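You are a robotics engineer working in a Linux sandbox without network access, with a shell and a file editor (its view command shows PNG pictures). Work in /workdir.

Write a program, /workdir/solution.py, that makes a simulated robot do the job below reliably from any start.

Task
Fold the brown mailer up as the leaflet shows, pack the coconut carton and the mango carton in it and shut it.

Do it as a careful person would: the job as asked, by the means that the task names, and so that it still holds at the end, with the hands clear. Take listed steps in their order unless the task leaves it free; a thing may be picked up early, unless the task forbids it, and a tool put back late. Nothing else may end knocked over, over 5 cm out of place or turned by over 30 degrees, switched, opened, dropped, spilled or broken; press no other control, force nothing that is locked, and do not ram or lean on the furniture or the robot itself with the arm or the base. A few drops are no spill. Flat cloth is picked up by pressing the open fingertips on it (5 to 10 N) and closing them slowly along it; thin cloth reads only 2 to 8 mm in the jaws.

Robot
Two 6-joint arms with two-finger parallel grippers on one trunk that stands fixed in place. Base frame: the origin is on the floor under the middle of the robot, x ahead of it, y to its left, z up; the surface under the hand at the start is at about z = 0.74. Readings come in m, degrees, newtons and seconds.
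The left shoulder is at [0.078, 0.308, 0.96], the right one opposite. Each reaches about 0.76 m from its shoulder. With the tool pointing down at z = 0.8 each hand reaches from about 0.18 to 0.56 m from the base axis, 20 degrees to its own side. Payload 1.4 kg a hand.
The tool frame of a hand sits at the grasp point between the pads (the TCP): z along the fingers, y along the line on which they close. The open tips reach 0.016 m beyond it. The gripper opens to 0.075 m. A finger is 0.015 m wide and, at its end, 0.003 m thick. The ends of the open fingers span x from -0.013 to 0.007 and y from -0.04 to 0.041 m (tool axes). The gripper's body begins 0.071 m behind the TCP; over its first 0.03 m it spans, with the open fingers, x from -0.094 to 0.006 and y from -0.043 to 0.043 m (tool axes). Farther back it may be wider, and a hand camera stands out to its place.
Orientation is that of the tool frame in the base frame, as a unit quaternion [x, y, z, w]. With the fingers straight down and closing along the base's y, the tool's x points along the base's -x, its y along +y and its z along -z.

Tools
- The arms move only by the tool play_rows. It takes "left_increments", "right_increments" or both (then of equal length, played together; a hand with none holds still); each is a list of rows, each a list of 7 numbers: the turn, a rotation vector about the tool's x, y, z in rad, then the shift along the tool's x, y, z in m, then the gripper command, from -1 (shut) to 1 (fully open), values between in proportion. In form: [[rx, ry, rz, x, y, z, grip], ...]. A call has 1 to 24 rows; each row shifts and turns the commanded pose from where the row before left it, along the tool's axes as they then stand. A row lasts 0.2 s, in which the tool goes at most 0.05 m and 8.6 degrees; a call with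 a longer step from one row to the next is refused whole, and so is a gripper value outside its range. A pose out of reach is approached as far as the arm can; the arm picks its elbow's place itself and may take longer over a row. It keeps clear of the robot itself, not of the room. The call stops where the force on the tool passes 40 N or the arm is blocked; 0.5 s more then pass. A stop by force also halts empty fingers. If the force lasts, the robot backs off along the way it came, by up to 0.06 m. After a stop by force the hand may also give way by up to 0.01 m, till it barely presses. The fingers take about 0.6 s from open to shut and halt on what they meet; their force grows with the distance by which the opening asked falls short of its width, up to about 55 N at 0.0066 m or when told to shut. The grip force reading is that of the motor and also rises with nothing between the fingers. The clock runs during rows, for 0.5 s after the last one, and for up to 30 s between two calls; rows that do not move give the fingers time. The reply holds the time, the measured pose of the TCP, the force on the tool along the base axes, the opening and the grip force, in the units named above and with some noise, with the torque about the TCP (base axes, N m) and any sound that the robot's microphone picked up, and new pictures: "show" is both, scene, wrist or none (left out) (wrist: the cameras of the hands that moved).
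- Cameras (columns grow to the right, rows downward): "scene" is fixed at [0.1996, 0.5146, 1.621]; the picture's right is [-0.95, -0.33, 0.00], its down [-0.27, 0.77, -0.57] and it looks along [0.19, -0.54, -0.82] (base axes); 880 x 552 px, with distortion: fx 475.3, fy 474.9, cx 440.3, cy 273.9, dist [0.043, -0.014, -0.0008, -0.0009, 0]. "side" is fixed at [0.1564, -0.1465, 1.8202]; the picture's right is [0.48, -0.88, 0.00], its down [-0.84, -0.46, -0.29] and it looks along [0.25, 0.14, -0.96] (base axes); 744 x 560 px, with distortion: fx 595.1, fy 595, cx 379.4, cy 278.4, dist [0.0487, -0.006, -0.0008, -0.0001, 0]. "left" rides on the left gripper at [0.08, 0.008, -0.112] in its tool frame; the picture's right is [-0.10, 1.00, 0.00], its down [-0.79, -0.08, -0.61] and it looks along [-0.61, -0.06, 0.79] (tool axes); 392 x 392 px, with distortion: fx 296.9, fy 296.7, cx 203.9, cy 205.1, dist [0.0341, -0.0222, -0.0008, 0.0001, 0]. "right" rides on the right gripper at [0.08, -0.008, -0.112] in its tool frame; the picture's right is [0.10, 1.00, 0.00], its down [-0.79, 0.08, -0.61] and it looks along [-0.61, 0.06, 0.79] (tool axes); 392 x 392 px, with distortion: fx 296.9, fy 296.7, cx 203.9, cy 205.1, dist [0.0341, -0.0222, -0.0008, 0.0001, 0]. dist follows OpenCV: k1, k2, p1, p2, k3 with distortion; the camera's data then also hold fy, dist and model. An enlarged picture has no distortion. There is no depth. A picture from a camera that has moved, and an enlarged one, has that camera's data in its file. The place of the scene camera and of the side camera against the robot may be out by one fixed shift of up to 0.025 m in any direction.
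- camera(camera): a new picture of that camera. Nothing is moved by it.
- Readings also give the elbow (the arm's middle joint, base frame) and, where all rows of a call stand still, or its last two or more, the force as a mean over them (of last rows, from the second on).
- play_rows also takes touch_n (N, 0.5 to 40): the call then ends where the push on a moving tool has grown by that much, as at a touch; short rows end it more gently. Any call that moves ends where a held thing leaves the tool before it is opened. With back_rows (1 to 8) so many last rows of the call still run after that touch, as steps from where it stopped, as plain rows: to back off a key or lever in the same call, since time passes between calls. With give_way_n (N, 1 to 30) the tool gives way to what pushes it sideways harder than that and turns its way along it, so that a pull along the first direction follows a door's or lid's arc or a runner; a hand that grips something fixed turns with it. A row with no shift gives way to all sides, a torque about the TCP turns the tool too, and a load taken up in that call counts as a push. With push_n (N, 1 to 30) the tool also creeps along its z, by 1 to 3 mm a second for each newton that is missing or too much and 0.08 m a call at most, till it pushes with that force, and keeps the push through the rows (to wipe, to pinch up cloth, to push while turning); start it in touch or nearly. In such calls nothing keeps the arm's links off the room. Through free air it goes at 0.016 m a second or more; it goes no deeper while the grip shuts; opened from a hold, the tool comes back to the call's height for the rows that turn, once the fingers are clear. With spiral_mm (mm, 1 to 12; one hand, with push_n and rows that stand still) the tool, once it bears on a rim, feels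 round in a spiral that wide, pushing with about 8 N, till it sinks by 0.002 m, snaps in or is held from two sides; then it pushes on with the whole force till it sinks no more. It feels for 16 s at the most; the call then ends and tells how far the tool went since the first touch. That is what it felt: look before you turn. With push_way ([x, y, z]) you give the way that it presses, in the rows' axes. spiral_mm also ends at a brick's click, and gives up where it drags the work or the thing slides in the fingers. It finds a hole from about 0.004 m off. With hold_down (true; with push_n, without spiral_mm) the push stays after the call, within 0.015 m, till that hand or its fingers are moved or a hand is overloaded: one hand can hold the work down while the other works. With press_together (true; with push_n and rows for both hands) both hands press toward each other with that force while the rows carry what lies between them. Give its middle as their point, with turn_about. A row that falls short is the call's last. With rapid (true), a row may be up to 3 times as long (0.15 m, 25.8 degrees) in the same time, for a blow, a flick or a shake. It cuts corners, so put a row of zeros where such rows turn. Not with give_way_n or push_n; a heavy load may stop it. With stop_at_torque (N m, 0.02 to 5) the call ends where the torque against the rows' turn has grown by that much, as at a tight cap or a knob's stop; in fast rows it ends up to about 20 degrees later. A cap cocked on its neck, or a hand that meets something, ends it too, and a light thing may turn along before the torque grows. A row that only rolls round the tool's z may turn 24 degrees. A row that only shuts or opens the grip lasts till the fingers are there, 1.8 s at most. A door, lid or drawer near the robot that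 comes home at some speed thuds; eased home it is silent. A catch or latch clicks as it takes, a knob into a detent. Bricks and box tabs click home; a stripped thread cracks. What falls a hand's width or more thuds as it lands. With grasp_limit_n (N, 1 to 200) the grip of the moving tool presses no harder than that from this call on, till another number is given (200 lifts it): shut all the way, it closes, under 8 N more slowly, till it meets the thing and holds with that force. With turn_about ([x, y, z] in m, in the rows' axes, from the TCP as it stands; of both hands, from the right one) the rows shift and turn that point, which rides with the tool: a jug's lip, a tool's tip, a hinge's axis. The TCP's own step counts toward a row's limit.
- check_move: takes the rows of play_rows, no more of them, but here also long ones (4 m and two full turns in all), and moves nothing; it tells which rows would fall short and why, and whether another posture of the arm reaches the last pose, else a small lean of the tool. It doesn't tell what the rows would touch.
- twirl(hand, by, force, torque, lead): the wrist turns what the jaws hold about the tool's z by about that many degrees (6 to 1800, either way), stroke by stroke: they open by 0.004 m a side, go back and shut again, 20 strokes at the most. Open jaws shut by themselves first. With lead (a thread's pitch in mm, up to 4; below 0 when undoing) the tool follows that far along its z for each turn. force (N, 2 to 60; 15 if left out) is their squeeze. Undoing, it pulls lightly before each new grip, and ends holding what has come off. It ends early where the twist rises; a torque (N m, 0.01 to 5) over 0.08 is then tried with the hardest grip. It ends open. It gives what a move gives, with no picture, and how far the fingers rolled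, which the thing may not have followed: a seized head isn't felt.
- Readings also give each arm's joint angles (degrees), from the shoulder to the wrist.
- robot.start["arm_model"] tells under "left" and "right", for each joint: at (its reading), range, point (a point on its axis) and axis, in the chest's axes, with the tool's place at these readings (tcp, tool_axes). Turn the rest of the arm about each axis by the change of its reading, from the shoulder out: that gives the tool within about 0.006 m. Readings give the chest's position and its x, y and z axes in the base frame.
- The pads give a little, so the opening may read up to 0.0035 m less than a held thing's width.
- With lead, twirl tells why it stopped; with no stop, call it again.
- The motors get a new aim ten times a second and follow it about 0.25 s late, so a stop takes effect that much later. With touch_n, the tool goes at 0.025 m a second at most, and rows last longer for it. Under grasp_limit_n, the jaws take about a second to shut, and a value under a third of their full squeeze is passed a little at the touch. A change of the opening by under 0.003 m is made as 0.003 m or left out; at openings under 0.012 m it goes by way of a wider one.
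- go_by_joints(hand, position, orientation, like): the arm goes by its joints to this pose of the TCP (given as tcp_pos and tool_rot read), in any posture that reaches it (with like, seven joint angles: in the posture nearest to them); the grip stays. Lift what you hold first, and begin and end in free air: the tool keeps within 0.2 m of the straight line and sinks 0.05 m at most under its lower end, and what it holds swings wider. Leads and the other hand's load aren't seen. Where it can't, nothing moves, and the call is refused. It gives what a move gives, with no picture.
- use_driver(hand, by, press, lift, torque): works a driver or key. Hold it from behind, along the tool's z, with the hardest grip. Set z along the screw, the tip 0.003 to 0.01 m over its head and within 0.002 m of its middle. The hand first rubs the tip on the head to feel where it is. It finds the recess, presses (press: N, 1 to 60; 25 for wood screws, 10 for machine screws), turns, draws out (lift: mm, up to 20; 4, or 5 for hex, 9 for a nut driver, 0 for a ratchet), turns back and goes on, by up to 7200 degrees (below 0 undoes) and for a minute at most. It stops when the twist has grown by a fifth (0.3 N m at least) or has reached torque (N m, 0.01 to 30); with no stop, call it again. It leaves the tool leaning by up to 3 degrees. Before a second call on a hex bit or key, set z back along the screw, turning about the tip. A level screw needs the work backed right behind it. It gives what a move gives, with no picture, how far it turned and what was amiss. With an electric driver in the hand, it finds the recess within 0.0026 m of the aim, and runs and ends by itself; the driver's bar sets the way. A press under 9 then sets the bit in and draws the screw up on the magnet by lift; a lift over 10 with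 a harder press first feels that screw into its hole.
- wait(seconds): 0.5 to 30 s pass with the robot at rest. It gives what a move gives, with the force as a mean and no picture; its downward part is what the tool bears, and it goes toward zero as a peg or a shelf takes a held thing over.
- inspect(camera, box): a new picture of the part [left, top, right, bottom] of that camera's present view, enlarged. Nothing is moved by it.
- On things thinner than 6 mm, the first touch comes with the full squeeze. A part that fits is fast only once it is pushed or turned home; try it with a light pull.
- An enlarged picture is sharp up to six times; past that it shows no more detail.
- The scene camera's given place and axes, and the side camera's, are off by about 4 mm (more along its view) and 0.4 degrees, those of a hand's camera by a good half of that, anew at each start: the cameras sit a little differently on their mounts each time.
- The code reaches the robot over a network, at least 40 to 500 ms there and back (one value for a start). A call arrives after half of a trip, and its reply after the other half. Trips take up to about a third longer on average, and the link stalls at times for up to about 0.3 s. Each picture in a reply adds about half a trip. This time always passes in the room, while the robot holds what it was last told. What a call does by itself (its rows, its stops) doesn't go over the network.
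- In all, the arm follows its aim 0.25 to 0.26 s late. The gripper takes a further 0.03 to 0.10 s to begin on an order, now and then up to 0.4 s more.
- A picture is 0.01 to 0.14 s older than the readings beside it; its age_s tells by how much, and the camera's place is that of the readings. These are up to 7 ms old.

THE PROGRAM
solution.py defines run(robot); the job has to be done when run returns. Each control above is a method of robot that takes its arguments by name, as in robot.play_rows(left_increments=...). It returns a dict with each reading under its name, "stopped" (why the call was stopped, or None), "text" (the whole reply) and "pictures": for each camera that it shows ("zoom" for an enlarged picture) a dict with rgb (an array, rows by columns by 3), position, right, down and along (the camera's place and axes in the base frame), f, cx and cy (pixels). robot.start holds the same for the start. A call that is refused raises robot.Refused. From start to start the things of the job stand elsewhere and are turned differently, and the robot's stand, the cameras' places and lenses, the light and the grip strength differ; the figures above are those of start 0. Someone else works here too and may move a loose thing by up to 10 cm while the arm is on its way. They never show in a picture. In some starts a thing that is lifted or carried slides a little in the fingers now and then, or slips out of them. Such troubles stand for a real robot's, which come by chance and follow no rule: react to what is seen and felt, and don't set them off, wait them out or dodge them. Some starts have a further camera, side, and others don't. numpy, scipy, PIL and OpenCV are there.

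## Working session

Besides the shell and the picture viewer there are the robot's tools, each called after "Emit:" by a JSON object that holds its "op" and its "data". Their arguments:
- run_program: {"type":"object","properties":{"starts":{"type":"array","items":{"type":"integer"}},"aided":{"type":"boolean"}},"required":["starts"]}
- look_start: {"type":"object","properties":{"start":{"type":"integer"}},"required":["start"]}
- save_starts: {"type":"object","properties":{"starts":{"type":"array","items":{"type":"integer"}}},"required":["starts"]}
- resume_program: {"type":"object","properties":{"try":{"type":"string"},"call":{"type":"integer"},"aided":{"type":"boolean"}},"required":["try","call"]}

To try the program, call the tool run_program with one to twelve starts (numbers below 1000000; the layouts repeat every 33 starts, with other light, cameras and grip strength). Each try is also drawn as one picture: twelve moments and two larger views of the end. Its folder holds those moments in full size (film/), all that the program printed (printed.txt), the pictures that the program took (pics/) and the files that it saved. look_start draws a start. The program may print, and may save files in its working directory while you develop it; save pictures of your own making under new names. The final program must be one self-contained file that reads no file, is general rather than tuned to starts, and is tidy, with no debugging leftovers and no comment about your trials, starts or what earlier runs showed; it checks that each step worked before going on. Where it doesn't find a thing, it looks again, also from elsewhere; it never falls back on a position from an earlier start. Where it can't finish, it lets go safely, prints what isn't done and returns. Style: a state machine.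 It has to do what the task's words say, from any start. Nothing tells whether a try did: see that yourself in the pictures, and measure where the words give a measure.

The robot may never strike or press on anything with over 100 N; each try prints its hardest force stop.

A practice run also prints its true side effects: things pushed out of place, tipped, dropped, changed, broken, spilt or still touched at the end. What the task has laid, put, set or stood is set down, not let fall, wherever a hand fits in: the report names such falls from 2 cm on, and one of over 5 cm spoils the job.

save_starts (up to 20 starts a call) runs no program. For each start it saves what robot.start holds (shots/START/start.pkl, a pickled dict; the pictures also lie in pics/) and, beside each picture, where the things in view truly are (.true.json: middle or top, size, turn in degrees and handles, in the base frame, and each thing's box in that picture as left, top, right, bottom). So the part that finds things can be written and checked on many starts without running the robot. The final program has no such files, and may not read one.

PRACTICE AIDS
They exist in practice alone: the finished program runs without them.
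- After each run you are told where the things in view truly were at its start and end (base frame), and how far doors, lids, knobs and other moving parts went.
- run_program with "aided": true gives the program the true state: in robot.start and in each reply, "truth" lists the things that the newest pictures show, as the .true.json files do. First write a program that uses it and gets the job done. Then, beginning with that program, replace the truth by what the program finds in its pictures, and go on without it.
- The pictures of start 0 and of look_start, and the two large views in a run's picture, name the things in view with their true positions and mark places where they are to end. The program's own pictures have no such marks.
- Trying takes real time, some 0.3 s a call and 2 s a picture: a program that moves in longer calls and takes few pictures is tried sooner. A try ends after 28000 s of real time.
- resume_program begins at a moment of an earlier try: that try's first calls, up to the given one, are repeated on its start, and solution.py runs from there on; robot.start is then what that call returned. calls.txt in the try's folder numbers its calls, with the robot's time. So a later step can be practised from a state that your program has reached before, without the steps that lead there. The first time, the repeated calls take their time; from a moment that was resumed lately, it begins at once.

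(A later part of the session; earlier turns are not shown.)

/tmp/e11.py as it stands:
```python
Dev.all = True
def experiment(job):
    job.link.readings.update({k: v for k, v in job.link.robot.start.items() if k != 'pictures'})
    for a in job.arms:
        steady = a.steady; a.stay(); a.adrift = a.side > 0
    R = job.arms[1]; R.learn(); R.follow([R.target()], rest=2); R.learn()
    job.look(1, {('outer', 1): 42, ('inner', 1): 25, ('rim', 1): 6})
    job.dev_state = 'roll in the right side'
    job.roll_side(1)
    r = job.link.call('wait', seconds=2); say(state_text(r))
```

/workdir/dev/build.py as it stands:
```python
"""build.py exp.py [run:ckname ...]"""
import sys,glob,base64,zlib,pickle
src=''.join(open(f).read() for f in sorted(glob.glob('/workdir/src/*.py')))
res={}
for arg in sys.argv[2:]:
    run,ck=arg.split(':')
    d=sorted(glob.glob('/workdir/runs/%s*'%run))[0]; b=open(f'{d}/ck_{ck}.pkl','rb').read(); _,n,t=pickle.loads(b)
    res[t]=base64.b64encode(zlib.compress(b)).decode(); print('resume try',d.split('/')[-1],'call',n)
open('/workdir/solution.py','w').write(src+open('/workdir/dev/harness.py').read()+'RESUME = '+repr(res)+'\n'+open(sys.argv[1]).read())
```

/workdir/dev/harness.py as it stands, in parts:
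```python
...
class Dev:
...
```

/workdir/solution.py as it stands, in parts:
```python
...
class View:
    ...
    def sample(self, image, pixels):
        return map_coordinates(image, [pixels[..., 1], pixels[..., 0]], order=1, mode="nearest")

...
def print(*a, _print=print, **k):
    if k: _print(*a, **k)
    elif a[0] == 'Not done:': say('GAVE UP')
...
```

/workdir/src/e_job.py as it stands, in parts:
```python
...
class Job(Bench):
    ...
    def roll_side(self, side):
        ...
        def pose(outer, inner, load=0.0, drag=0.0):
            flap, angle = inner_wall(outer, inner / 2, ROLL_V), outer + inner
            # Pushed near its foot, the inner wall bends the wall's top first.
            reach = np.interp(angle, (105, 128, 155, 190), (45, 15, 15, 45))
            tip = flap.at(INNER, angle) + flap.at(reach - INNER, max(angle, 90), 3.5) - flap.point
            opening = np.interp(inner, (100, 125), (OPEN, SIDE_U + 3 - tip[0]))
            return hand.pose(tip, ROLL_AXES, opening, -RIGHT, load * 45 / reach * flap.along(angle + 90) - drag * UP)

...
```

```bash
cd /workdir && sed -i 's/reach = np.interp(angle, (105, 128, 155, 190), (45, 15, 15, 45))/reach = np.interp(angle, (105, 128, 145, 200, 245), (45, 14, 13, 24, 45))/' src/e_job.py && grep -n "reach = np.interp(angle" src/e_job.py && python dev/build.py /tmp/e11.py 094_start1053:15
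```

```text
302:            reach = np.interp(angle, (105, 128, 145, 200, 245), (45, 14, 13, 24, 45))
resume try 094_start1053 call 425
```

Emit:
{"op": "resume_program", "data": {"try": "093_start1053", "call": 501, "aided": true}}

```text
start 1053: the program ran to its end; ended at 1253 s after 29 calls; force stops 0; side effects: mailer left back ear is still touched; mailer right side is still touched; mailer right inner is still touched; picture: runs/098_start1053/film.png
truly, at the start (base frame, m): brown mailer middle [0.491, 0.062, 0.741], turned 98.0 degrees; coconut carton middle [0.545, 0.341, 0.75], turned -139.0 degrees; brown mailer inside top [0.487, 0.062, 0.743], turned 98.0 degrees; mango carton middle [0.483, -0.339, 0.75], turned -59.0 degrees; brown mailer right inner wall middle [0.462, 0.254, 0.741], turned to 0.0 degrees (shut 90.0, open 0.0); brown mailer right wall top middle [0.467, 0.22, 0.741], turned to 0.0 degrees (shut 90.0, open 0.0); brown mailer right back ear middle [0.388, 0.163, 0.741], turned to 0.0 degrees (shut 90.0, open 0.0)
truly, at the end (base frame, m): brown mailer middle [0.369, 0.0, 0.741], turned -85.0 degrees; coconut carton middle [0.456, 0.377, 0.75], turned 180.0 degrees; brown mailer inside top [0.373, 0.0, 0.743], turned -85.0 degrees; mango carton middle [0.48, -0.326, 0.75], turned -59.0 degrees; brown mailer right outer wall middle [0.377, -0.093, 0.773], turned to 89.6 degrees (shut 90.0, open 0.0); brown mailer right inner wall middle [0.377, -0.087, 0.773], turned to 90.3 degrees (shut 90.0, open 0.0); brown mailer left back ear middle [0.393, 0.099, 0.772], turned to 74.0 degrees (shut 90.0, open 0.0); brown mailer right front ear middle [0.346, -0.092, 0.772], turned to 89.5 degrees (shut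 90.0, open 0.0); brown mailer right wall top middle [0.377, -0.09, 0.805], turned to 90.2 degrees (shut 90.0, open 0.0); brown mailer left front ear middle [0.33, 0.086, 0.772], turned to 91.5 degrees (shut 90.0, open 0.0); brown mailer left outer wall middle [0.359, 0.125, 0.742], turned to 0.2 degrees (shut 90.0, open 0.0); brown mailer left wall top middle [0.356, 0.159, 0.742], turned to -0.1 degrees (shut 90.0, open 0.0); brown mailer left lid wing middle [0.417, 0.11, 0.86], turned to 0.6 degrees (shut 90.0, open 0.0); brown mailer back wall middle [0.426, 0.005, 0.773], turned to 89.6 degrees (shut 90.0, open 0.0); brown mailer left inner wall middle [0.353, 0.193, 0.742], turned to 0.0 degrees (shut 90.0, open 0.0); brown mailer right lid wing middle [0.436, -0.1, 0.86], turned to 0.0 degrees (shut 90.0, open 0.0)
truly, parts that move: brown mailer right inner wall turns from 90 (shut) to 0 (open) degrees: 0 at the start, 0 to 121.1 on the way, 90.3 at the end; brown mailer right wall top turns from 90 (shut) to 0 (open) degrees: 0 at the start, 0 to 90.3 on the way, 90.2 at the end; brown mailer right back ear turns from 90 (shut) to 0 (open) degrees: 0 at the start, 0 to 90.1 on the way, 89.5 at the end; brown mailer left back ear turns from 90 (shut) to 0 (open) degrees: 74.6 at the start, 73.7 to 75.3 on the way, 74 at the end; brown mailer left front ear turns from 90 (shut) to 0 (open) degrees: 91.6 at the start, 91.5 to 91.6 on the way, 91.5 at the end; brown mailer left outer wall turns from 90 (shut) to 0 (open) degrees: 0 at the start, 0 to 0.2 on the way, 0.2 at the end; brown mailer left wall top turns from 90 (shut) to 0 (open) degrees: -0.1 at the start, -0.1 to -0.1 on the way, -0.1 at the end; brown mailer left lid wing turns from 90 (shut) to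 0 (open) degrees: 0.6 at the start, 0.6 to 0.6 on the way, 0.6 at the end
```

```bash
cd /workdir && cut -c1-220 runs/098_start1053/full.txt | sed -n 7,30p | sed 's/back=90 //; s/beL=.. //; s/beR=.. //; s/feL=.. //; s/feR=.. //; s/STOP.*\[/STOP [/'
```

```text
#435 1219s r tip 174 27 106 |e -6 4 4 |F 1 -0 -0 |g 75  [368 1 1 -86/0] inR=30 outR=56 topR=6
#436 1222s r tip 137 24 103 |e -1 1 -0 |F 3 -2 1 |g 75  [367 1 1 -86/0] inR=35 outR=72 topR=9
#437 1224s r tip 117 23 81 |e -4 -0 -1 |F 4 -2 4 |g 75 |O 0 -1 6  [367 1 1 -86/0] inR=44 outR=90 topR=16
#438 1225s r tip 113 25 80 |e 0 2 1 |F 1 -1 6 |g 75  [367 1 1 -86/0] inR=51 outR=90 topR=21
#439 1226s r tip 106 22 70 |e 1 -1 -1 |F -0 -2 4 |g 75 |O -1 -1 7  [367 1 1 -86/0] inR=54 outR=90 topR=46
#440 1228s r tip 88 28 63 |e 3 5 5 |F -0 -1 7 |g 49  [368 1 1 -86/0] inR=61 outR=74 topR=56
#441 1230s r tip 80 24 46 |e 3 1 -0 |F -0 2 2 |g 37  [367 1 1 -86/0] inR=87 outR=86 topR=51
#442 1231s r tip 80 17 28 |e 0 -6 -4 |F 0 0 3 |g 33 |O -1 -1 7  [367 1 1 -86/0] inR=94 outR=88 topR=60
#443 1233s r tip 84 18 20 |e 0 -5 -3 |F -1 -1 2 |g 24 |O -0 -1 6  [367 1 1 -86/0] inR=105 outR=89 topR=60
#444 1234s r tip 88 22 21 |e -2 -1 -0 |F -1 -0 1 |g 15  [369 0 2 -85/0] inR=113 outR=90 topR=60
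#445 1237s r tip 89 23 21 |e -1 -0 0 |F -0 0 1 |g 9  [370 1 1 -85/0] inR=121 outR=90 topR=58
#446 1239s r tip 88 24 20 |e -2 1 1 |F -0 -1 2 |g 10 STOP [370 1 1 -85/0] inR=120 outR=90 topR=58
#447 1240s r tip 89 25 20 |e -1 2 1 |F 1 -2 2 |g 10  [370 1 1 -85/0] inR=120 outR=90 topR=58
#448 1242s r tip 89 24 17 |e -1 1 1 |F -1 -0 4 |g 10  [370 1 1 -85/0] inR=120 outR=90 topR=59
#449 1243s r tip 90 24 14 |e 1 1 1 |F 1 -4 16 |g 10  [370 1 2 -85/0] inR=105 outR=90 topR=75
#450 1245s r tip 91 24 12 |e 1 1 1 |F 3 -8 26 |g 10 heard: click, click [370 1 2 -85/0] inR=90 outR=90 topR=90
#451 1246s r tip 89 24 12 |e -1 1 1 |F -0 -5 25 |g 14  [370 1 2 -84/0] inR=89 outR=90 topR=90
#452 1248s r tip 91 22 13 |e 1 -1 -1 |F -2 2 1 |g 14  [370 0 1 -85/0] inR=89 outR=90 topR=90
#453 1250s r tip 91 20 13 |e 1 -3 -1 |F -1 1 1 |g 9  [369 0 1 -85/0] inR=90 outR=90 topR=90
```

```bash
cd /workdir && sed -n 120,220p dev/harness.py; ls /tmp/e*.py; grep -n "^STATES" -A 48 src/e_job.py
```

```text
        r = f(self, *a, **k); after(self, r, *a); return r
    setattr(cls, name, g)
def short(key): return {'outer': 'out', 'rim': 'top', 'inner': 'in', 'front ear': 'fe', 'back ear': 'be', 'wing': 'w'}.get(key[0], key[0]) + ' RL'[key[1]].strip()
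def frame_off(job):
    t = true_frame(job.link.readings)
    return t and (job.box.x - t.x, job.box.y - t.y, wrap(job.box.yaw - t.yaw))
def calibrated(job, r, *a):
    job.dev_off = frame_off(job) or (0, 0, 0)
    say('  calibrated', ''.join(ADD), '[%.0f %.0f %.1f]' % (job.box.x, job.box.y, job.box.yaw), 'minus truth %.1f %.1f %.1f' % job.dev_off); ADD.clear()
ADD = []
spy(Calibration, 'add', lambda s, r, *a: ADD.append('01'[r]))
spy(Bench, 'calibrate', calibrated)
spy(Bench, 'survey', lambda j, r: say('  near', j.table.near, 'station', j.station.x))
spy(Bench, 'take', lambda s, r, n, g: say('  took', n, s.load.arm.name, r, 'gap %.1f' % s.load.arm.gap()))
_view, _look, _advance, _recover, _read, _find = Bench.view, Bench.look, advance, Job.recover, read_mailer, find
def view(self, camera, trim=0.0):
    v = _view(self, camera, trim); Dev.seen.update(true_angles(self.link.readings)); Dev.views.append(v); Dev.frame = true_frame(self.link.readings); return v
def plain(v): return dict(rgb=v.rgb, hidden=np.packbits(v.hidden), origin=v.camera.origin, axes=v.camera.axes, lens=v.camera.lens)
def read_mailer(*a):
    r = _read(*a); Dev.agree.append(r[2]); return r
def find(view, shape, *a):
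    r = _find(view, shape, *a)
    if shape is not MAILER and Dev.job.dev_state.startswith('packXX'):
        say('  found', shape.name, Dev.job.box.local(r[0].origin), 'yaw %.0f agree %.2f' % (wrap(r[0].yaw - Dev.job.box.yaw), r[1]))
        OUT[f'{Dev.count}_inside'] = dict(views=[plain(view)], frame=(Dev.job.box.x, Dev.job.box.y, Dev.job.box.yaw), name=shape.name, angles=dict(Dev.job.angles))
    return r
def look(self, side, moved):
    Dev.seen, Dev.views, Dev.agree, before, t0 = {}, [], [], ((self.box.x, self.box.y, self.box.yaw), dict(self.angles)), _time.process_time()
    try: return _look(self, side, moved)
    finally:
        if len(Dev.views) >= 2:
            t = Dev.frame; off = t and np.array([self.box.x - t.x, self.box.y - t.y, wrap(self.box.yaw - t.yaw)]) - self.dev_off
            OUT[f'{Dev.count}_{self.dev_state}'] = dict(views=[plain(v) for v in Dev.views[-2:]], side=side, before=before, moved=moved, frame=(self.box.x, self.box.y, self.box.yaw),
                angles=dict(self.angles), truth=dict(Dev.seen), true_frame=t and tuple(np.array([t.x, t.y, t.yaw]) + self.dev_off))
            keys = list(moved) + [k for k in MAILER.panels if k not in moved and abs(Dev.seen.get(short(k), self.angle(*k)) - self.angle(*k)) > 6]
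            say('  look', ' RL'[side], '[%.0f %.0f %.0f]' % (self.box.x, self.box.y, self.box.yaw), 'off %.0f %.0f %.1f' % tuple(off) if t else '', 'a%.2f' % max(Dev.agree, default=0) + '!' * (len(Dev.agree) > 1),
                ' '.join(('' if k in moved else '*') + f"{short(k)}={self.angle(*k):.0f}/" + ('%.0f' % Dev.seen[short(k)] if short(k) in Dev.seen else '?') for k in keys), '%.0fs' % (_time.process_time() - t0) * (_time.process_time() - t0 > 12))
def recover(self):
    import sys
    say('  TROUBLE', str(sys.exc_info()[1])[:110], '#%d' % Dev.count); _recover(self)
def advance(job, name, tries):
    job.dev_state, job.dev_tries = name, dict(tries); n = list(STATES).index(name)
    if not DRY: open(f'ck_{n}' + (f'.{tries[name]}' if tries[name] else '') + '.pkl', 'wb').write(pack_state(job))
    if Dev.stop in (name, n): return None
    line = f"{n} {name}{' (again)' * bool(tries[name])} #{Dev.count} {job.link.readings['time_s']:.0f}s"
    say(line); print(line, file=open('full.txt', 'a'))
    if DRY: mark(name)
    nxt = _advance(job, name, tries)
    if nxt is None: say('DONE', '%.0fs' % job.link.readings['time_s'], state_text(job.link.readings))
    return nxt
Bench.view, Bench.look, Job.recover = view, look, recover
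def print(*a, _print=print, **k):
    if k: _print(*a, **k)
    elif a[0] == 'Not done:': say('GAVE UP')
def experiment(job):
    finish(job, job.dev_state, Counter(job.dev_tries))
/tmp/e.py
/tmp/e1.py
/tmp/e10.py
/tmp/e11.py
/tmp/e2.py
/tmp/e3.py
/tmp/e4.py
/tmp/e5.py
/tmp/e6.py
/tmp/e7.py
/tmp/e8.py
/tmp/e9.py
/tmp/e_ears.py
/tmp/e_front.py
/tmp/e_hand.py
/tmp/ed.py
/tmp/ed1.py
530:STATES = {
531-    "find the things": State(Job.survey, tries=4),
532-    "lay out the blank": State(Job.lay_out, tries=8),
533-    "measure the blank": State(Job.measure, None, 4, "lay out the blank"),
534-    "lift the front wall": State(Job.start_front_wall, shows(1, {("front", 0): 15, ("front ear", 1): 28}, 8, 60), 5),
535-    "flatten its ear": State(Job.flatten_front_ear, shows(1, {("front ear", 1): 8, ("front", 0): 10}, -30, 19, 5)),
536-    "bend the front wall": State(
537-        Job.bend_front_wall, shows(1, {("front", 0): 89, ("front ear", 1): -12}, 87, 105, 1), 4),
538-    "draw the mailer nearer": State(Job.draw_nearer),
539-    **ear_states(1, "right"),
540-    "bend the right side": strip_state(1),
541-    **ear_states(-1, "left"),
542-    "raise the back wall": State(Job.raise_back_wall, shows(1, {("back", 0): 88}, 72, 104), 8),
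543-    "square the front wall": State(Job.nudge_front_wall, shows(1, {("front", 0): 90, ("back", 0): None}, 86, 100, 3), 6,
544-                                   "raise the back wall"),
545-    "square the back wall": State(Job.square_back_wall, None, 5, "raise the back wall"),
546-    "roll in the right side": State(
547-        partial(Job.roll_side, side=1), partial(Job.side_stands, side=1), 3, "raise the back wall"),
548-    "bend the left side": strip_state(-1),
549-    "roll in the left side": State(partial(Job.roll_side, side=-1), partial(Job.side_stands, side=-1)),
550-    **{f"pack the {name} carton": State(partial(Job.pack, name=name), partial(Job.is_packed, name=name), 5)
551-       for name in CARTONS},
552-    "fold the left wing": wing_state(-1),
553-    "fold the right wing": wing_state(1),
554-    "fold the tuck flap": State(Job.fold_tuck, shows(1, {("tuck", 0): 58, ("lid", 0): -8}, 42, 90, 3)),
555-    "lower the lid": State(Job.lower_lid, partial(Job.lid_is_down, least=57), 4),
556-    "press the lid home": State(Job.press_lid, partial(Job.lid_is_down, least=86.5), 5),
557-    "step back": State(Job.step_back, partial(Job.lid_is_down, least=84.5), 4, "press the lid home"),
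558-}
559-
560-
561-def advance(job, name, tries):
562-    """Runs one state and tells the next; None after the last."""
563-    state, names, done = STATES[name], list(STATES), False
564-    job.attempt = tries[name]
565-    tries[name] += 1
566-    try:
567-        state.act(job)
568-        done = True
569-    except (Failed, ValueError) as trouble:
570-        print(f"{name}: {trouble}")
571-        job.recover()
572-    try:
573-        done = state.check(job) if state.check else done
574-    except (Failed, ValueError) as trouble:
575-        print(f"{name}: {trouble}")
576-        job.recover()
577-        done = False
578-    return dict(zip(names, names[1:])).get(name) if done else state.after_miss or name
```

```bash
cd /workdir && cat > /tmp/e12.py <<'E'
Dev.stop = 18
E
python dev/build.py /tmp/e12.py 094_start1053:15 094_start1018:15 094_start1039:15 094_start1041:15
```

```text
resume try 094_start1053 call 425
resume try 094_start1018 call 414
resume try 094_start1039 call 414
resume try 094_start1041 call 435
```

Emit:
{"op": "resume_program", "data": {"try": "094_start1018", "call": 414, "aided": true}}

```text
start 1018: the program ran to its end; ended at 1170 s after 96 calls; force stops 0; side effects: none; picture: runs/099_start1018/film.png
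truly, at the start (base frame, m): brown mailer middle [0.379, 0.0, 0.741], turned 139.0 degrees; coconut carton middle [0.505, 0.393, 0.75], turned -143.0 degrees; brown mailer inside top [0.376, -0.003, 0.743], turned 139.0 degrees; mango carton middle [0.468, -0.224, 0.75], turned 41.0 degrees; brown mailer left lid wing middle [0.342, -0.2, 0.741], turned to 0.0 degrees (shut 90.0, open 0.0); brown mailer left back ear middle [0.408, -0.141, 0.741], turned to 0.0 degrees (shut 90.0, open 0.0); brown mailer lid middle [0.264, -0.131, 0.741], turned to -0.0 degrees (shut 90.0, open 0.0); brown mailer back wall middle [0.321, -0.066, 0.741], turned to -0.0 degrees (shut 90.0, open 0.0); brown mailer right front ear middle [0.35, 0.141, 0.741], turned to -0.0 degrees (shut 90.0, open 0.0); brown mailer right wall top middle [0.259, 0.106, 0.741], turned to 0.0 degrees (shut 90.0, open 0.0); brown mailer right inner wall middle [0.233, 0.129, 0.741], turned to 0.0 degrees (shut 90.0, open 0.0); brown mailer left outer wall middle [0.473, -0.082, 0.741], turned to -0.0 degrees (shut 90.0, open 0.0); brown mailer right outer wall middle [0.285, 0.083, 0.741], turned to -0.0 degrees (shut 90.0, open 0.0); brown mailer left wall top middle [0.499, -0.105, 0.741], turned to 0.0 degrees (shut 90.0, open 0.0); brown mailer tuck flap middle [0.209, -0.193, 0.741], turned to -0.0 degrees (shut 90.0, open 0.0); brown mailer left inner wall middle [0.525, -0.128, 0.741], turned to 0.0 degrees (shut 90.0, open 0.0)
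truly, at the end (base frame, m): brown mailer middle [0.376, -0.002, 0.741], turned -90.0 degrees; coconut carton middle [0.505, 0.393, 0.75], turned -143.0 degrees; brown mailer inside top [0.38, -0.002, 0.743], turned -90.0 degrees; mango carton middle [0.46, -0.377, 0.75], turned 0.0 degrees
truly, parts that move: brown mailer left lid wing turns from 90 (shut) to 0 (open) degrees: 0 at the start, 0 to 0.6 on the way, 0.5 at the end; brown mailer left back ear turns from 90 (shut) to 0 (open) degrees: 0 at the start, 0 to 150.8 on the way, 89.5 at the end; brown mailer lid turns from 90 (shut) to 0 (open) degrees: -0 at the start, -1.6 to -0 on the way, -0.8 at the end; brown mailer back wall turns from 90 (shut) to 0 (open) degrees: -0 at the start, -0 to 89.7 on the way, 89.3 at the end; brown mailer right front ear turns from 90 (shut) to 0 (open) degrees: -0 at the start, -38.2 to 147.4 on the way, 89.5 at the end; brown mailer right wall top turns from 90 (shut) to 0 (open) degrees: 0 at the start, -0.1 to 98.2 on the way, 90.7 at the end; brown mailer right inner wall turns from 90 (shut) to 0 (open) degrees: 0 at the start, 0 to 109.5 on the way, 88.7 at the end; brown mailer left outer wall turns from 90 (shut) to 0 (open) degrees: -0 at the start, -0 to 90.4 on the way, 89.6 at the end
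```

Emit:
{"op": "resume_program", "data": {"try": "094_start1039", "call": 414, "aided": true}}

```text
start 1039: the program ran to its end; ended at 1068 s after 124 calls; force stops 0; side effects: none; picture: runs/100_start1039/film.png
truly, at the start (base frame, m): brown mailer middle [0.381, -0.052, 0.741], turned 122.0 degrees; coconut carton middle [0.45, 0.292, 0.75], turned -111.0 degrees; brown mailer inside top [0.378, -0.054, 0.743], turned 122.0 degrees; mango carton middle [0.532, -0.333, 0.75], turned 126.0 degrees; brown mailer left lid wing middle [0.287, -0.233, 0.741], turned to 0.0 degrees (shut 90.0, open 0.0); brown mailer right inner wall middle [0.28, 0.113, 0.741], turned to 0.0 degrees (shut 90.0, open 0.0); brown mailer right wall top middle [0.298, 0.084, 0.741], turned to 0.0 degrees (shut 90.0, open 0.0); brown mailer left back ear middle [0.368, -0.196, 0.741], turned to 0.0 degrees (shut 90.0, open 0.0); brown mailer right front ear middle [0.395, 0.091, 0.741], turned to -0.0 degrees (shut 90.0, open 0.0); brown mailer left inner wall middle [0.483, -0.218, 0.741], turned to 0.0 degrees (shut 90.0, open 0.0); brown mailer right outer wall middle [0.316, 0.054, 0.741], turned to -0.0 degrees (shut 90.0, open 0.0); brown mailer tuck flap middle [0.162, -0.187, 0.741], turned to -0.0 degrees (shut 90.0, open 0.0); brown mailer left wall top middle [0.465, -0.189, 0.741], turned to 0.0 degrees (shut 90.0, open 0.0)
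truly, at the end (base frame, m): brown mailer middle [0.39, 0.004, 0.741], turned -91.0 degrees; coconut carton middle [0.47, 0.369, 0.75], turned 180.0 degrees; brown mailer inside top [0.394, 0.004, 0.743], turned -91.0 degrees; mango carton middle [0.532, -0.333, 0.75], turned 126.0 degrees
truly, parts that move: brown mailer left lid wing turns from 90 (shut) to 0 (open) degrees: 0 at the start, 0 to 0.6 on the way, 0.5 at the end; brown mailer right inner wall turns from 90 (shut) to 0 (open) degrees: 0 at the start, 0 to 109.5 on the way, 90.3 at the end; brown mailer right wall top turns from 90 (shut) to 0 (open) degrees: 0 at the start, -0.1 to 98.2 on the way, 89.1 at the end; brown mailer left back ear turns from 90 (shut) to 0 (open) degrees: 0 at the start, 0 to 151.1 on the way, 89.5 at the end; brown mailer right front ear turns from 90 (shut) to 0 (open) degrees: -0 at the start, -44.2 to 154.1 on the way, 89.5 at the end; brown mailer left inner wall turns from 90 (shut) to 0 (open) degrees: 0 at the start, 0 to 107.9 on the way, 90.3 at the end; brown mailer right outer wall turns from 90 (shut) to 0 (open) degrees: -0 at the start, -0 to 90.4 on the way, 89.6 at the end; brown mailer tuck flap turns from 90 (shut) to 0 (open) degrees: -0 at the start, -0 to 0.1 on the way, 0.1 at the end
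```

Emit:
{"op": "resume_program", "data": {"try": "094_start1041", "call": 435, "aided": true}}

```text
start 1041: the program ran to its end; ended at 1234 s after 119 calls; force stops 1, the hardest at 40 N; side effects: none; picture: runs/101_start1041/film.png
truly, at the start (base frame, m): brown mailer middle [0.315, -0.005, 0.741], turned -61.0 degrees; coconut carton middle [0.444, 0.351, 0.75], turned -17.0 degrees; brown mailer inside top [0.318, -0.003, 0.743], turned -61.0 degrees; mango carton middle [0.33, -0.445, 0.75], turned -62.0 degrees; brown mailer left inner wall middle [0.222, 0.165, 0.741], turned to 0.0 degrees (shut 90.0, open 0.0); brown mailer right front ear middle [0.294, -0.148, 0.741], turned to -0.0 degrees (shut 90.0, open 0.0); brown mailer right inner wall middle [0.407, -0.176, 0.741], turned to 0.0 degrees (shut 90.0, open 0.0); brown mailer left wall top middle [0.238, 0.135, 0.741], turned to 0.0 degrees (shut 90.0, open 0.0); brown mailer left lid wing middle [0.418, 0.171, 0.741], turned to 0.0 degrees (shut 90.0, open 0.0); brown mailer left back ear middle [0.336, 0.137, 0.741], turned to 0.0 degrees (shut 90.0, open 0.0); brown mailer right wall top middle [0.391, -0.146, 0.741], turned to 0.0 degrees (shut 90.0, open 0.0); brown mailer left outer wall middle [0.255, 0.104, 0.741], turned to -0.0 degrees (shut 90.0, open 0.0); brown mailer right outer wall middle [0.374, -0.115, 0.741], turned to -0.0 degrees (shut 90.0, open 0.0)
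truly, at the end (base frame, m): brown mailer middle [0.363, 0.011, 0.741], turned -89.0 degrees; coconut carton middle [0.444, 0.351, 0.75], turned -17.0 degrees; brown mailer inside top [0.367, 0.011, 0.743], turned -89.0 degrees; mango carton middle [0.33, -0.445, 0.75], turned -62.0 degrees
truly, parts that move: brown mailer left inner wall turns from 90 (shut) to 0 (open) degrees: 0 at the start, 0 to 109.7 on the way, 89.5 at the end; brown mailer right front ear turns from 90 (shut) to 0 (open) degrees: -0 at the start, -52.1 to 154.7 on the way, 89.5 at the end; brown mailer right inner wall turns from 90 (shut) to 0 (open) degrees: 0 at the start, 0 to 109.9 on the way, 90.1 at the end; brown mailer left wall top turns from 90 (shut) to 0 (open) degrees: 0 at the start, -0.1 to 97.7 on the way, 89.8 at the end; brown mailer left lid wing turns from 90 (shut) to 0 (open) degrees: 0 at the start, 0 to 0.7 on the way, 0.6 at the end; brown mailer left back ear turns from 90 (shut) to 0 (open) degrees: 0 at the start, 0 to 149.5 on the way, 89.5 at the end; brown mailer right wall top turns from 90 (shut) to 0 (open) degrees: 0 at the start, -0.1 to 97.1 on the way, 89.3 at the end; brown mailer left outer wall turns from 90 (shut) to 0 (open) degrees: -0 at the start, -0 to 90.4 on the way, 89.6 at the end
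```

```bash
cd /workdir && for d in runs/099* runs/100* runs/101*; do echo == $d; grep -E "^[0-9]+ |TROUBLE|heard|force" $d/log.txt | cut -c1-150 | sed 's/back=[0-9]* //; s/beL=[0-9]* //; s/beR=[0-9]* //; s/feL=[0-9]* //; s/feR=[0-9]* //; s/front=[0-9]* //' ; done; echo; cut -c1-220 runs/101*/full.txt | sed 's/back=[0-9]* //; s/beL=[0-9]* //; s/beR=[0-9]* //; s/feL=[0-9]* //; s/feR=[0-9]* //; s/front=[0-9]* //; s/STOP.*\[/STOP [/' | sed -n 1,28p
```

```text
== runs/099_start1018
15 roll in the right side #414 972s
#431 1004s r tip 91 22 14 |e 1 -1 -2 |F 2 -4 12 |g 10 heard: click, click [371 -5 2 -89/0] inR=100 outR=90 topR=81
16 bend the left side #444 1027s
17 roll in the left side #468 1084s
#485 1118s l tip -88 26 24 |e 2 3 3 |F -1 -0 2 |g 10 STOP stopped in row 5 (left hand): the held thing left the tool; the comman heard: click, click [
== runs/100_start1039
15 roll in the right side #414 857s
#450 908s r tip 90 21 12 |e 0 -2 -2 |F 2 -5 23 |g 14 heard: click, click [380 -3 2 -89/0] inR=91 outR=90 topR=90
16 bend the left side #461 926s
17 roll in the left side #484 976s
#519 1029s l tip -87 22 13 |e 2 -1 -2 |F 0 -2 16 |g 14 heard: click, click [388 -3 2 -91/0] inL=91 inR=90
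== runs/101_start1041
15 roll in the right side #435 1004s
#465 1055s r tip 88 22 13 |e -2 -1 0 |F 1 -2 15 |g 10 heard: click, click [360 9 2 -86/0] inR=99 outR=90 topR=81
16 bend the left side #478 1078s
17 roll in the left side #504 1136s
#532 1186s l tip -91 22 14 |e -1 -1 -2 |F -1 -1 11 |g 10 heard: click, click [364 5 2 -89/0] inL=100 inR=90 outL=9

15 roll in the right side #435 1004s
#436 1008s r tip 129 -30 160 |e -1 0 0 |F -2 2 0 |g 75 |O -2 -1 6  [357 7 1 -87/0] inR=11
#437 1010s r tip 233 22 143 |e 2 -1 1 |F -1 1 1 |g 75 |O -1 -2 6  [357 7 1 -87/0] inR=11
#438 1012s r tip 230 22 81 |e -2 -1 -0 |F -0 -0 1 |g 75 |O -1 -2 7  [357 7 1 -87/0] inR=11 outR=43
#439 1015s r tip 158 26 109 |e -6 3 2 |F 2 -2 0 |g 75 |O -1 -2 7  [357 7 1 -87/0] inR=16 outR=72 topR=5
#440 1017s r tip 128 22 93 |e -2 -1 -1 |F 2 -0 2 |g 75 |O -2 -2 7  [357 7 1 -87/0] inR=17 outR=89 topR=6
#441 1019s r tip 119 22 79 |e 0 -1 -2 |F 5 -2 6 |g 74 |O -2 -2 7  [357 7 1 -87/0] inR=21 outR=90 topR=37
#442 1020s r tip 112 23 77 |e 2 0 0 |F 3 -1 5 |g 75 |O -2 -3 8  [357 7 1 -87/0] inR=21 outR=90 topR=55
#443 1022s r tip 104 23 67 |e 3 0 -0 |F 2 -2 2 |g 72 |O -3 -2 7  [357 7 1 -87/0] inR=23 outR=82 topR=82
#444 1024s r tip 83 28 63 |e -2 5 5 |F 1 -1 6 |g 48 |O -2 -1 6  [357 7 1 -87/0] inR=27 outR=79 topR=83
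#445 1026s r tip 79 24 45 |e 1 1 -0 |F -0 -0 2 |g 37 |O -2 -1 6  [357 7 1 -87/0] inR=55 outR=87 topR=80
#446 1027s r tip 80 19 28 |e 1 -4 -4 |F 1 1 2 |g 33 |O -2 -2 7  [357 7 1 -87/0] inR=54 outR=89 topR=97
#447 1028s r tip 84 20 23 |e -0 -3 0 |F 2 -6 12 |g 25  [358 7 1 -86/0] inR=65 outR=90 topR=95
#448 1030s r tip 85 21 22 |e -5 -2 1 |F -1 0 0 |g 23 STOP [359 7 2 -86/0] inR=80 outR=89 topR=85
#449 1031s r tip 88 23 21 |e -2 0 0 |F 0 -4 8 |g 18  [360 7 1 -86/0] inR=93 outR=89 topR=77
#450 1033s r tip 91 24 20 |e 1 1 -1 |F -1 -0 0 |g 10 STOP [360 8 2 -85/0] inR=109 outR=90 topR=69
#451 1034s r tip 89 23 22 |e -0 -0 1 |F -0 1 -2 |g 10  [360 8 2 -86/0] inR=109 outR=90 topR=69
#452 1036s r tip 88 22 20 |e -2 -1 1 |F 2 -2 3 |g 10  [359 8 2 -86/0] inR=109 outR=90 topR=69
#453 1037s r tip 89 22 16 |e -1 -1 -0 |F 2 0 4 |g 10  [359 8 1 -86/0] inR=110 outR=90 topR=69
#454 1039s r tip 89 21 14 |e -1 -2 1 |F 3 -5 24 |g 10  [359 8 2 -86/0] inR=110 outR=90 topR=69
#455 1040s r tip 89 20 12 |e -1 -3 -0 |F 4 -7 29 |g 10  [359 8 1 -86/0] inR=110 outR=90 topR=69
#456 1041s r tip 88 21 14 |e -1 -2 0 |F 4 -5 23 |g 10  [359 8 1 -86/0] inR=110 outR=90 topR=69
#457 1043s r tip 89 20 12 |e -1 -3 -1 |F 6 -8 28 |g 11  [359 8 1 -86/0] inR=110 outR=90 topR=69
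#458 1044s r tip 89 21 13 |e -1 -2 1 |F 3 -4 22 |g 11  [359 8 1 -86/0] inR=110 outR=90 topR=69
#459 1046s r tip 90 21 11 |e -0 -2 -1 |F 4 -6 30 |g 10  [359 8 1 -86/0] inR=110 outR=90 topR=69
#460 1047s r tip 87 22 13 |e -3 -1 0 |F 0 -3 22 |g 15  [359 8 1 -86/0] inR=109 outR=90 topR=70
#461 1049s r tip 87 22 22 |e -3 -1 1 |F 0 -0 -2 |g 18  [359 8 2 -86/0] inR=109 outR=90 topR=70
#462 1051s r tip 88 22 22 |e -2 -1 1 |F -1 0 1 |g 10  [360 9 2 -86/0] inR=110 outR=90 topR=69
```

```bash
cd /workdir && grep -n "STOP" runs/101*/full.txt | grep -v "held thing" | cut -c1-260; cut -c1-220 runs/101*/full.txt | sed 's/back=[0-9]* //; s/beL=[0-9]* //; s/beR=[0-9]* //; s/feL=[0-9]* //; s/feR=[0-9]* //; s/front=[0-9]* //; s/STOP.*\[/STOP [/' | grep -A32 "^17 roll"
```

```text
17 roll in the left side #504 1136s
#505 1142s l tip -130 -32 160 |e -0 -2 0 |F 1 1 0 |g 75  [362 4 1 -87/0] inL=7 inR=90 outR=90 topL=7 topR=90
#506 1144s l tip -238 20 138 |e -2 -3 1 |F 0 2 0 |g 75  [362 4 1 -87/0] inL=7 inR=90 outR=90 topL=7 topR=90
#507 1146s l tip -236 22 75 |e 0 -1 -2 |F -0 0 1 |g 75  [362 4 1 -87/0] inL=7 inR=90 outL=42 outR=90 topL=7 topR=90
#508 1149s l tip -159 26 108 |e 7 3 1 |F -3 -0 0 |g 75 |O 0 -2 6  [362 4 1 -87/0] inL=11 inR=90 outL=70 outR=90 topL=11 topR=90
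#509 1151s l tip -129 23 93 |e 1 -0 -2 |F -2 -0 2 |g 75  [362 4 1 -87/0] inL=12 inR=90 outL=86 outR=90 topL=12 topR=90
#510 1153s l tip -122 22 79 |e -3 -1 -2 |F -6 -4 9 |g 74  [362 3 1 -87/0] inL=13 inR=90 outL=90 outR=90 topL=31 topR=90
#511 1154s l tip -113 23 77 |e -3 0 0 |F -3 -1 4 |g 75 |O 2 -3 8  [362 3 1 -87/0] inL=14 inR=90 outL=90 outR=90 topL=59 topR=90
#512 1156s l tip -101 23 67 |e 0 -0 -1 |F -1 -2 3 |g 72 |O 1 -2 7  [362 3 1 -87/0] inL=16 inR=90 outL=85 outR=90 topL=88 topR=90
#513 1157s l tip -80 27 62 |e 5 4 4 |F -1 -0 4 |g 48  [362 3 1 -87/0] inL=22 inR=90 outL=81 outR=90 topL=87 topR=90
#514 1159s l tip -78 25 48 |e -0 2 2 |F 1 1 4 |g 38 |O 2 -1 7  [362 3 1 -87/0] inL=46 inR=90 outL=87 outR=90 topL=85 topR=90
#515 1160s l tip -79 20 29 |e 0 -3 -3 |F 1 0 3 |g 34 |O 1 -0 7  [362 3 1 -87/0] inL=52 inR=90 outL=89 outR=90 topL=98 topR=90
#516 1162s l tip -83 21 20 |e 1 -2 -3 |F 2 -4 7 |g 25  [362 3 1 -88/0] inL=65 inR=90 outL=89 outR=90 topL=97 topR=90
#517 1163s l tip -85 24 21 |e 5 1 -0 |F -0 -3 6 |g 18  [363 3 1 -88/0] inL=90 inR=90 outL=89 outR=90 topL=79 topR=90
#518 1165s l tip -88 25 21 |e 2 2 0 |F -1 -2 4 |g 11 STOP [364 3 2 -89/0] inL=108 inR=90 outL=90 outR=90 topL=70
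#519 1166s l tip -89 23 21 |e 0 0 -0 |F 2 1 1 |g 10  [364 4 2 -89/0] inL=109 inR=90 outL=90 outR=90 topL=69 topR=90
#520 1168s l tip -89 23 18 |e 1 0 -1 |F -1 -3 4 |g 10  [364 4 2 -89/0] inL=110 inR=90 outL=90 outR=90 topL=69 topR=90
#521 1169s l tip -89 24 16 |e 0 1 -0 |F -2 -2 14 |g 10  [364 4 2 -89/0] inL=110 inR=90 outL=90 outR=90 topL=69 topR=90
#522 1171s l tip -90 23 14 |e 0 0 1 |F -4 -5 27 |g 10  [364 4 2 -89/0] inL=110 inR=90 outL=90 outR=90 topL=69 topR=90
#523 1172s l tip -90 23 14 |e -0 -0 0 |F -2 -5 27 |g 10  [364 4 2 -89/0] inL=110 inR=90 outL=90 outR=90 topL=69 topR=90
#524 1173s l tip -90 23 15 |e 0 0 1 |F -2 -5 24 |g 10  [364 4 1 -89/0] inL=110 inR=90 outL=90 outR=90 topL=69 topR=90
#525 1175s l tip -89 23 14 |e 1 -0 1 |F -4 -5 27 |g 10  [364 4 1 -89/0] inL=110 inR=90 outL=90 outR=90 topL=69 topR=90
#526 1176s l tip -90 23 15 |e 0 0 1 |F -2 -4 23 |g 10  [364 4 1 -89/0] inL=110 inR=90 outL=90 outR=90 topL=69 topR=90
#527 1178s l tip -90 23 14 |e 0 0 1 |F -3 -6 28 |g 10  [364 4 1 -89/0] inL=110 inR=90 outL=90 outR=90 topL=69 topR=90
#528 1179s l tip -88 24 15 |e 2 1 2 |F -0 -4 23 |g 14  [364 4 1 -89/0] inL=109 inR=90 outL=90 outR=90 topL=70 topR=90
#529 1181s l tip -90 23 19 |e -0 -0 -2 |F -0 0 -1 |g 18  [364 4 1 -89/0] inL=109 inR=90 outL=90 outR=90 topL=70 topR=90
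#530 1183s l tip -90 22 19 |e -1 -1 -2 |F -0 -1 -1 |g 9  [364 5 2 -89/0] inL=110 inR=90 outL=90 outR=90 topL=70 topR=90
#531 1184s l tip -91 22 17 |e -1 -1 -2 |F -0 -2 6 |g 10  [364 5 2 -89/0] inL=104 inR=90 outL=90 outR=90 topL=76 topR=90
#532 1186s l tip -91 22 14 |e -1 -1 -2 |F -1 -1 11 |g 10 heard: click, click [364 5 2 -89/0] inL=100 inR=90 outL=90 outR=90 topL=80 topR=90
#533 1187s l tip -91 22 13 |e -1 -1 0 |F -1 -5 19 |g 10  [364 5 2 -89/0] inL=93 inR=90 outL=90 outR=90 topL=87 topR=90
#534 1188s l tip -92 21 11 |e -2 -2 -1 |F -3 -10 28 |g 10  [364 4 2 -89/0] inL=90 inR=90 outL=90 outR=90 topL=90 topR=90
#535 1190s l tip -90 22 11 |e 0 -1 -0 |F 1 -7 27 |g 14  [364 4 2 -89/0] inL=89 inR=90 outL=90 outR=90 topL=91 topR=90
#536 1191s l tip -89 23 13 |e 1 -0 -1 |F 2 -1 8 |g 14  [364 4 1 -89/0] inL=89 inR=90 outL=90 outR=90 topL=91 topR=90
```

```bash
cd /workdir && cat src/*.py > solution.py && python -c "import ast;ast.parse(open('solution.py').read())" && awk 'length>120' solution.py | wc -l && grep -c "DEV HARNESS" solution.py; cp solution.py /tmp/solution_102.py; rm -rf /tmp/src_102; cp -r src /tmp/src_102; diff /tmp/solution_093.py solution.py; python - <<'E'
import random
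r=random.Random()
l=list(range(33)); r.shuffle(l); l+=r.sample(range(33),3)
n=[33*r.randrange(100,30000)+k for k in l]
for i in range(3): print(n[12*i:12*i+12])
E
```

```text
0
0
1868c1868
<             reach = np.interp(angle, (105, 128, 165, 190), (45, 26, 26, 45))
---
>             reach = np.interp(angle, (105, 128, 145, 200, 245), (45, 14, 13, 24, 45))
[550718, 405274, 732438, 889504, 759586, 726862, 189389, 398881, 732455, 796302, 143766, 256047]
[14296, 611815, 208119, 277809, 652792, 874087, 934287, 430260, 380719, 364034, 774900, 619980]
[848933, 217582, 770435, 159494, 254823, 228290, 377840, 267755, 842456, 584090, 216878, 882933]
```

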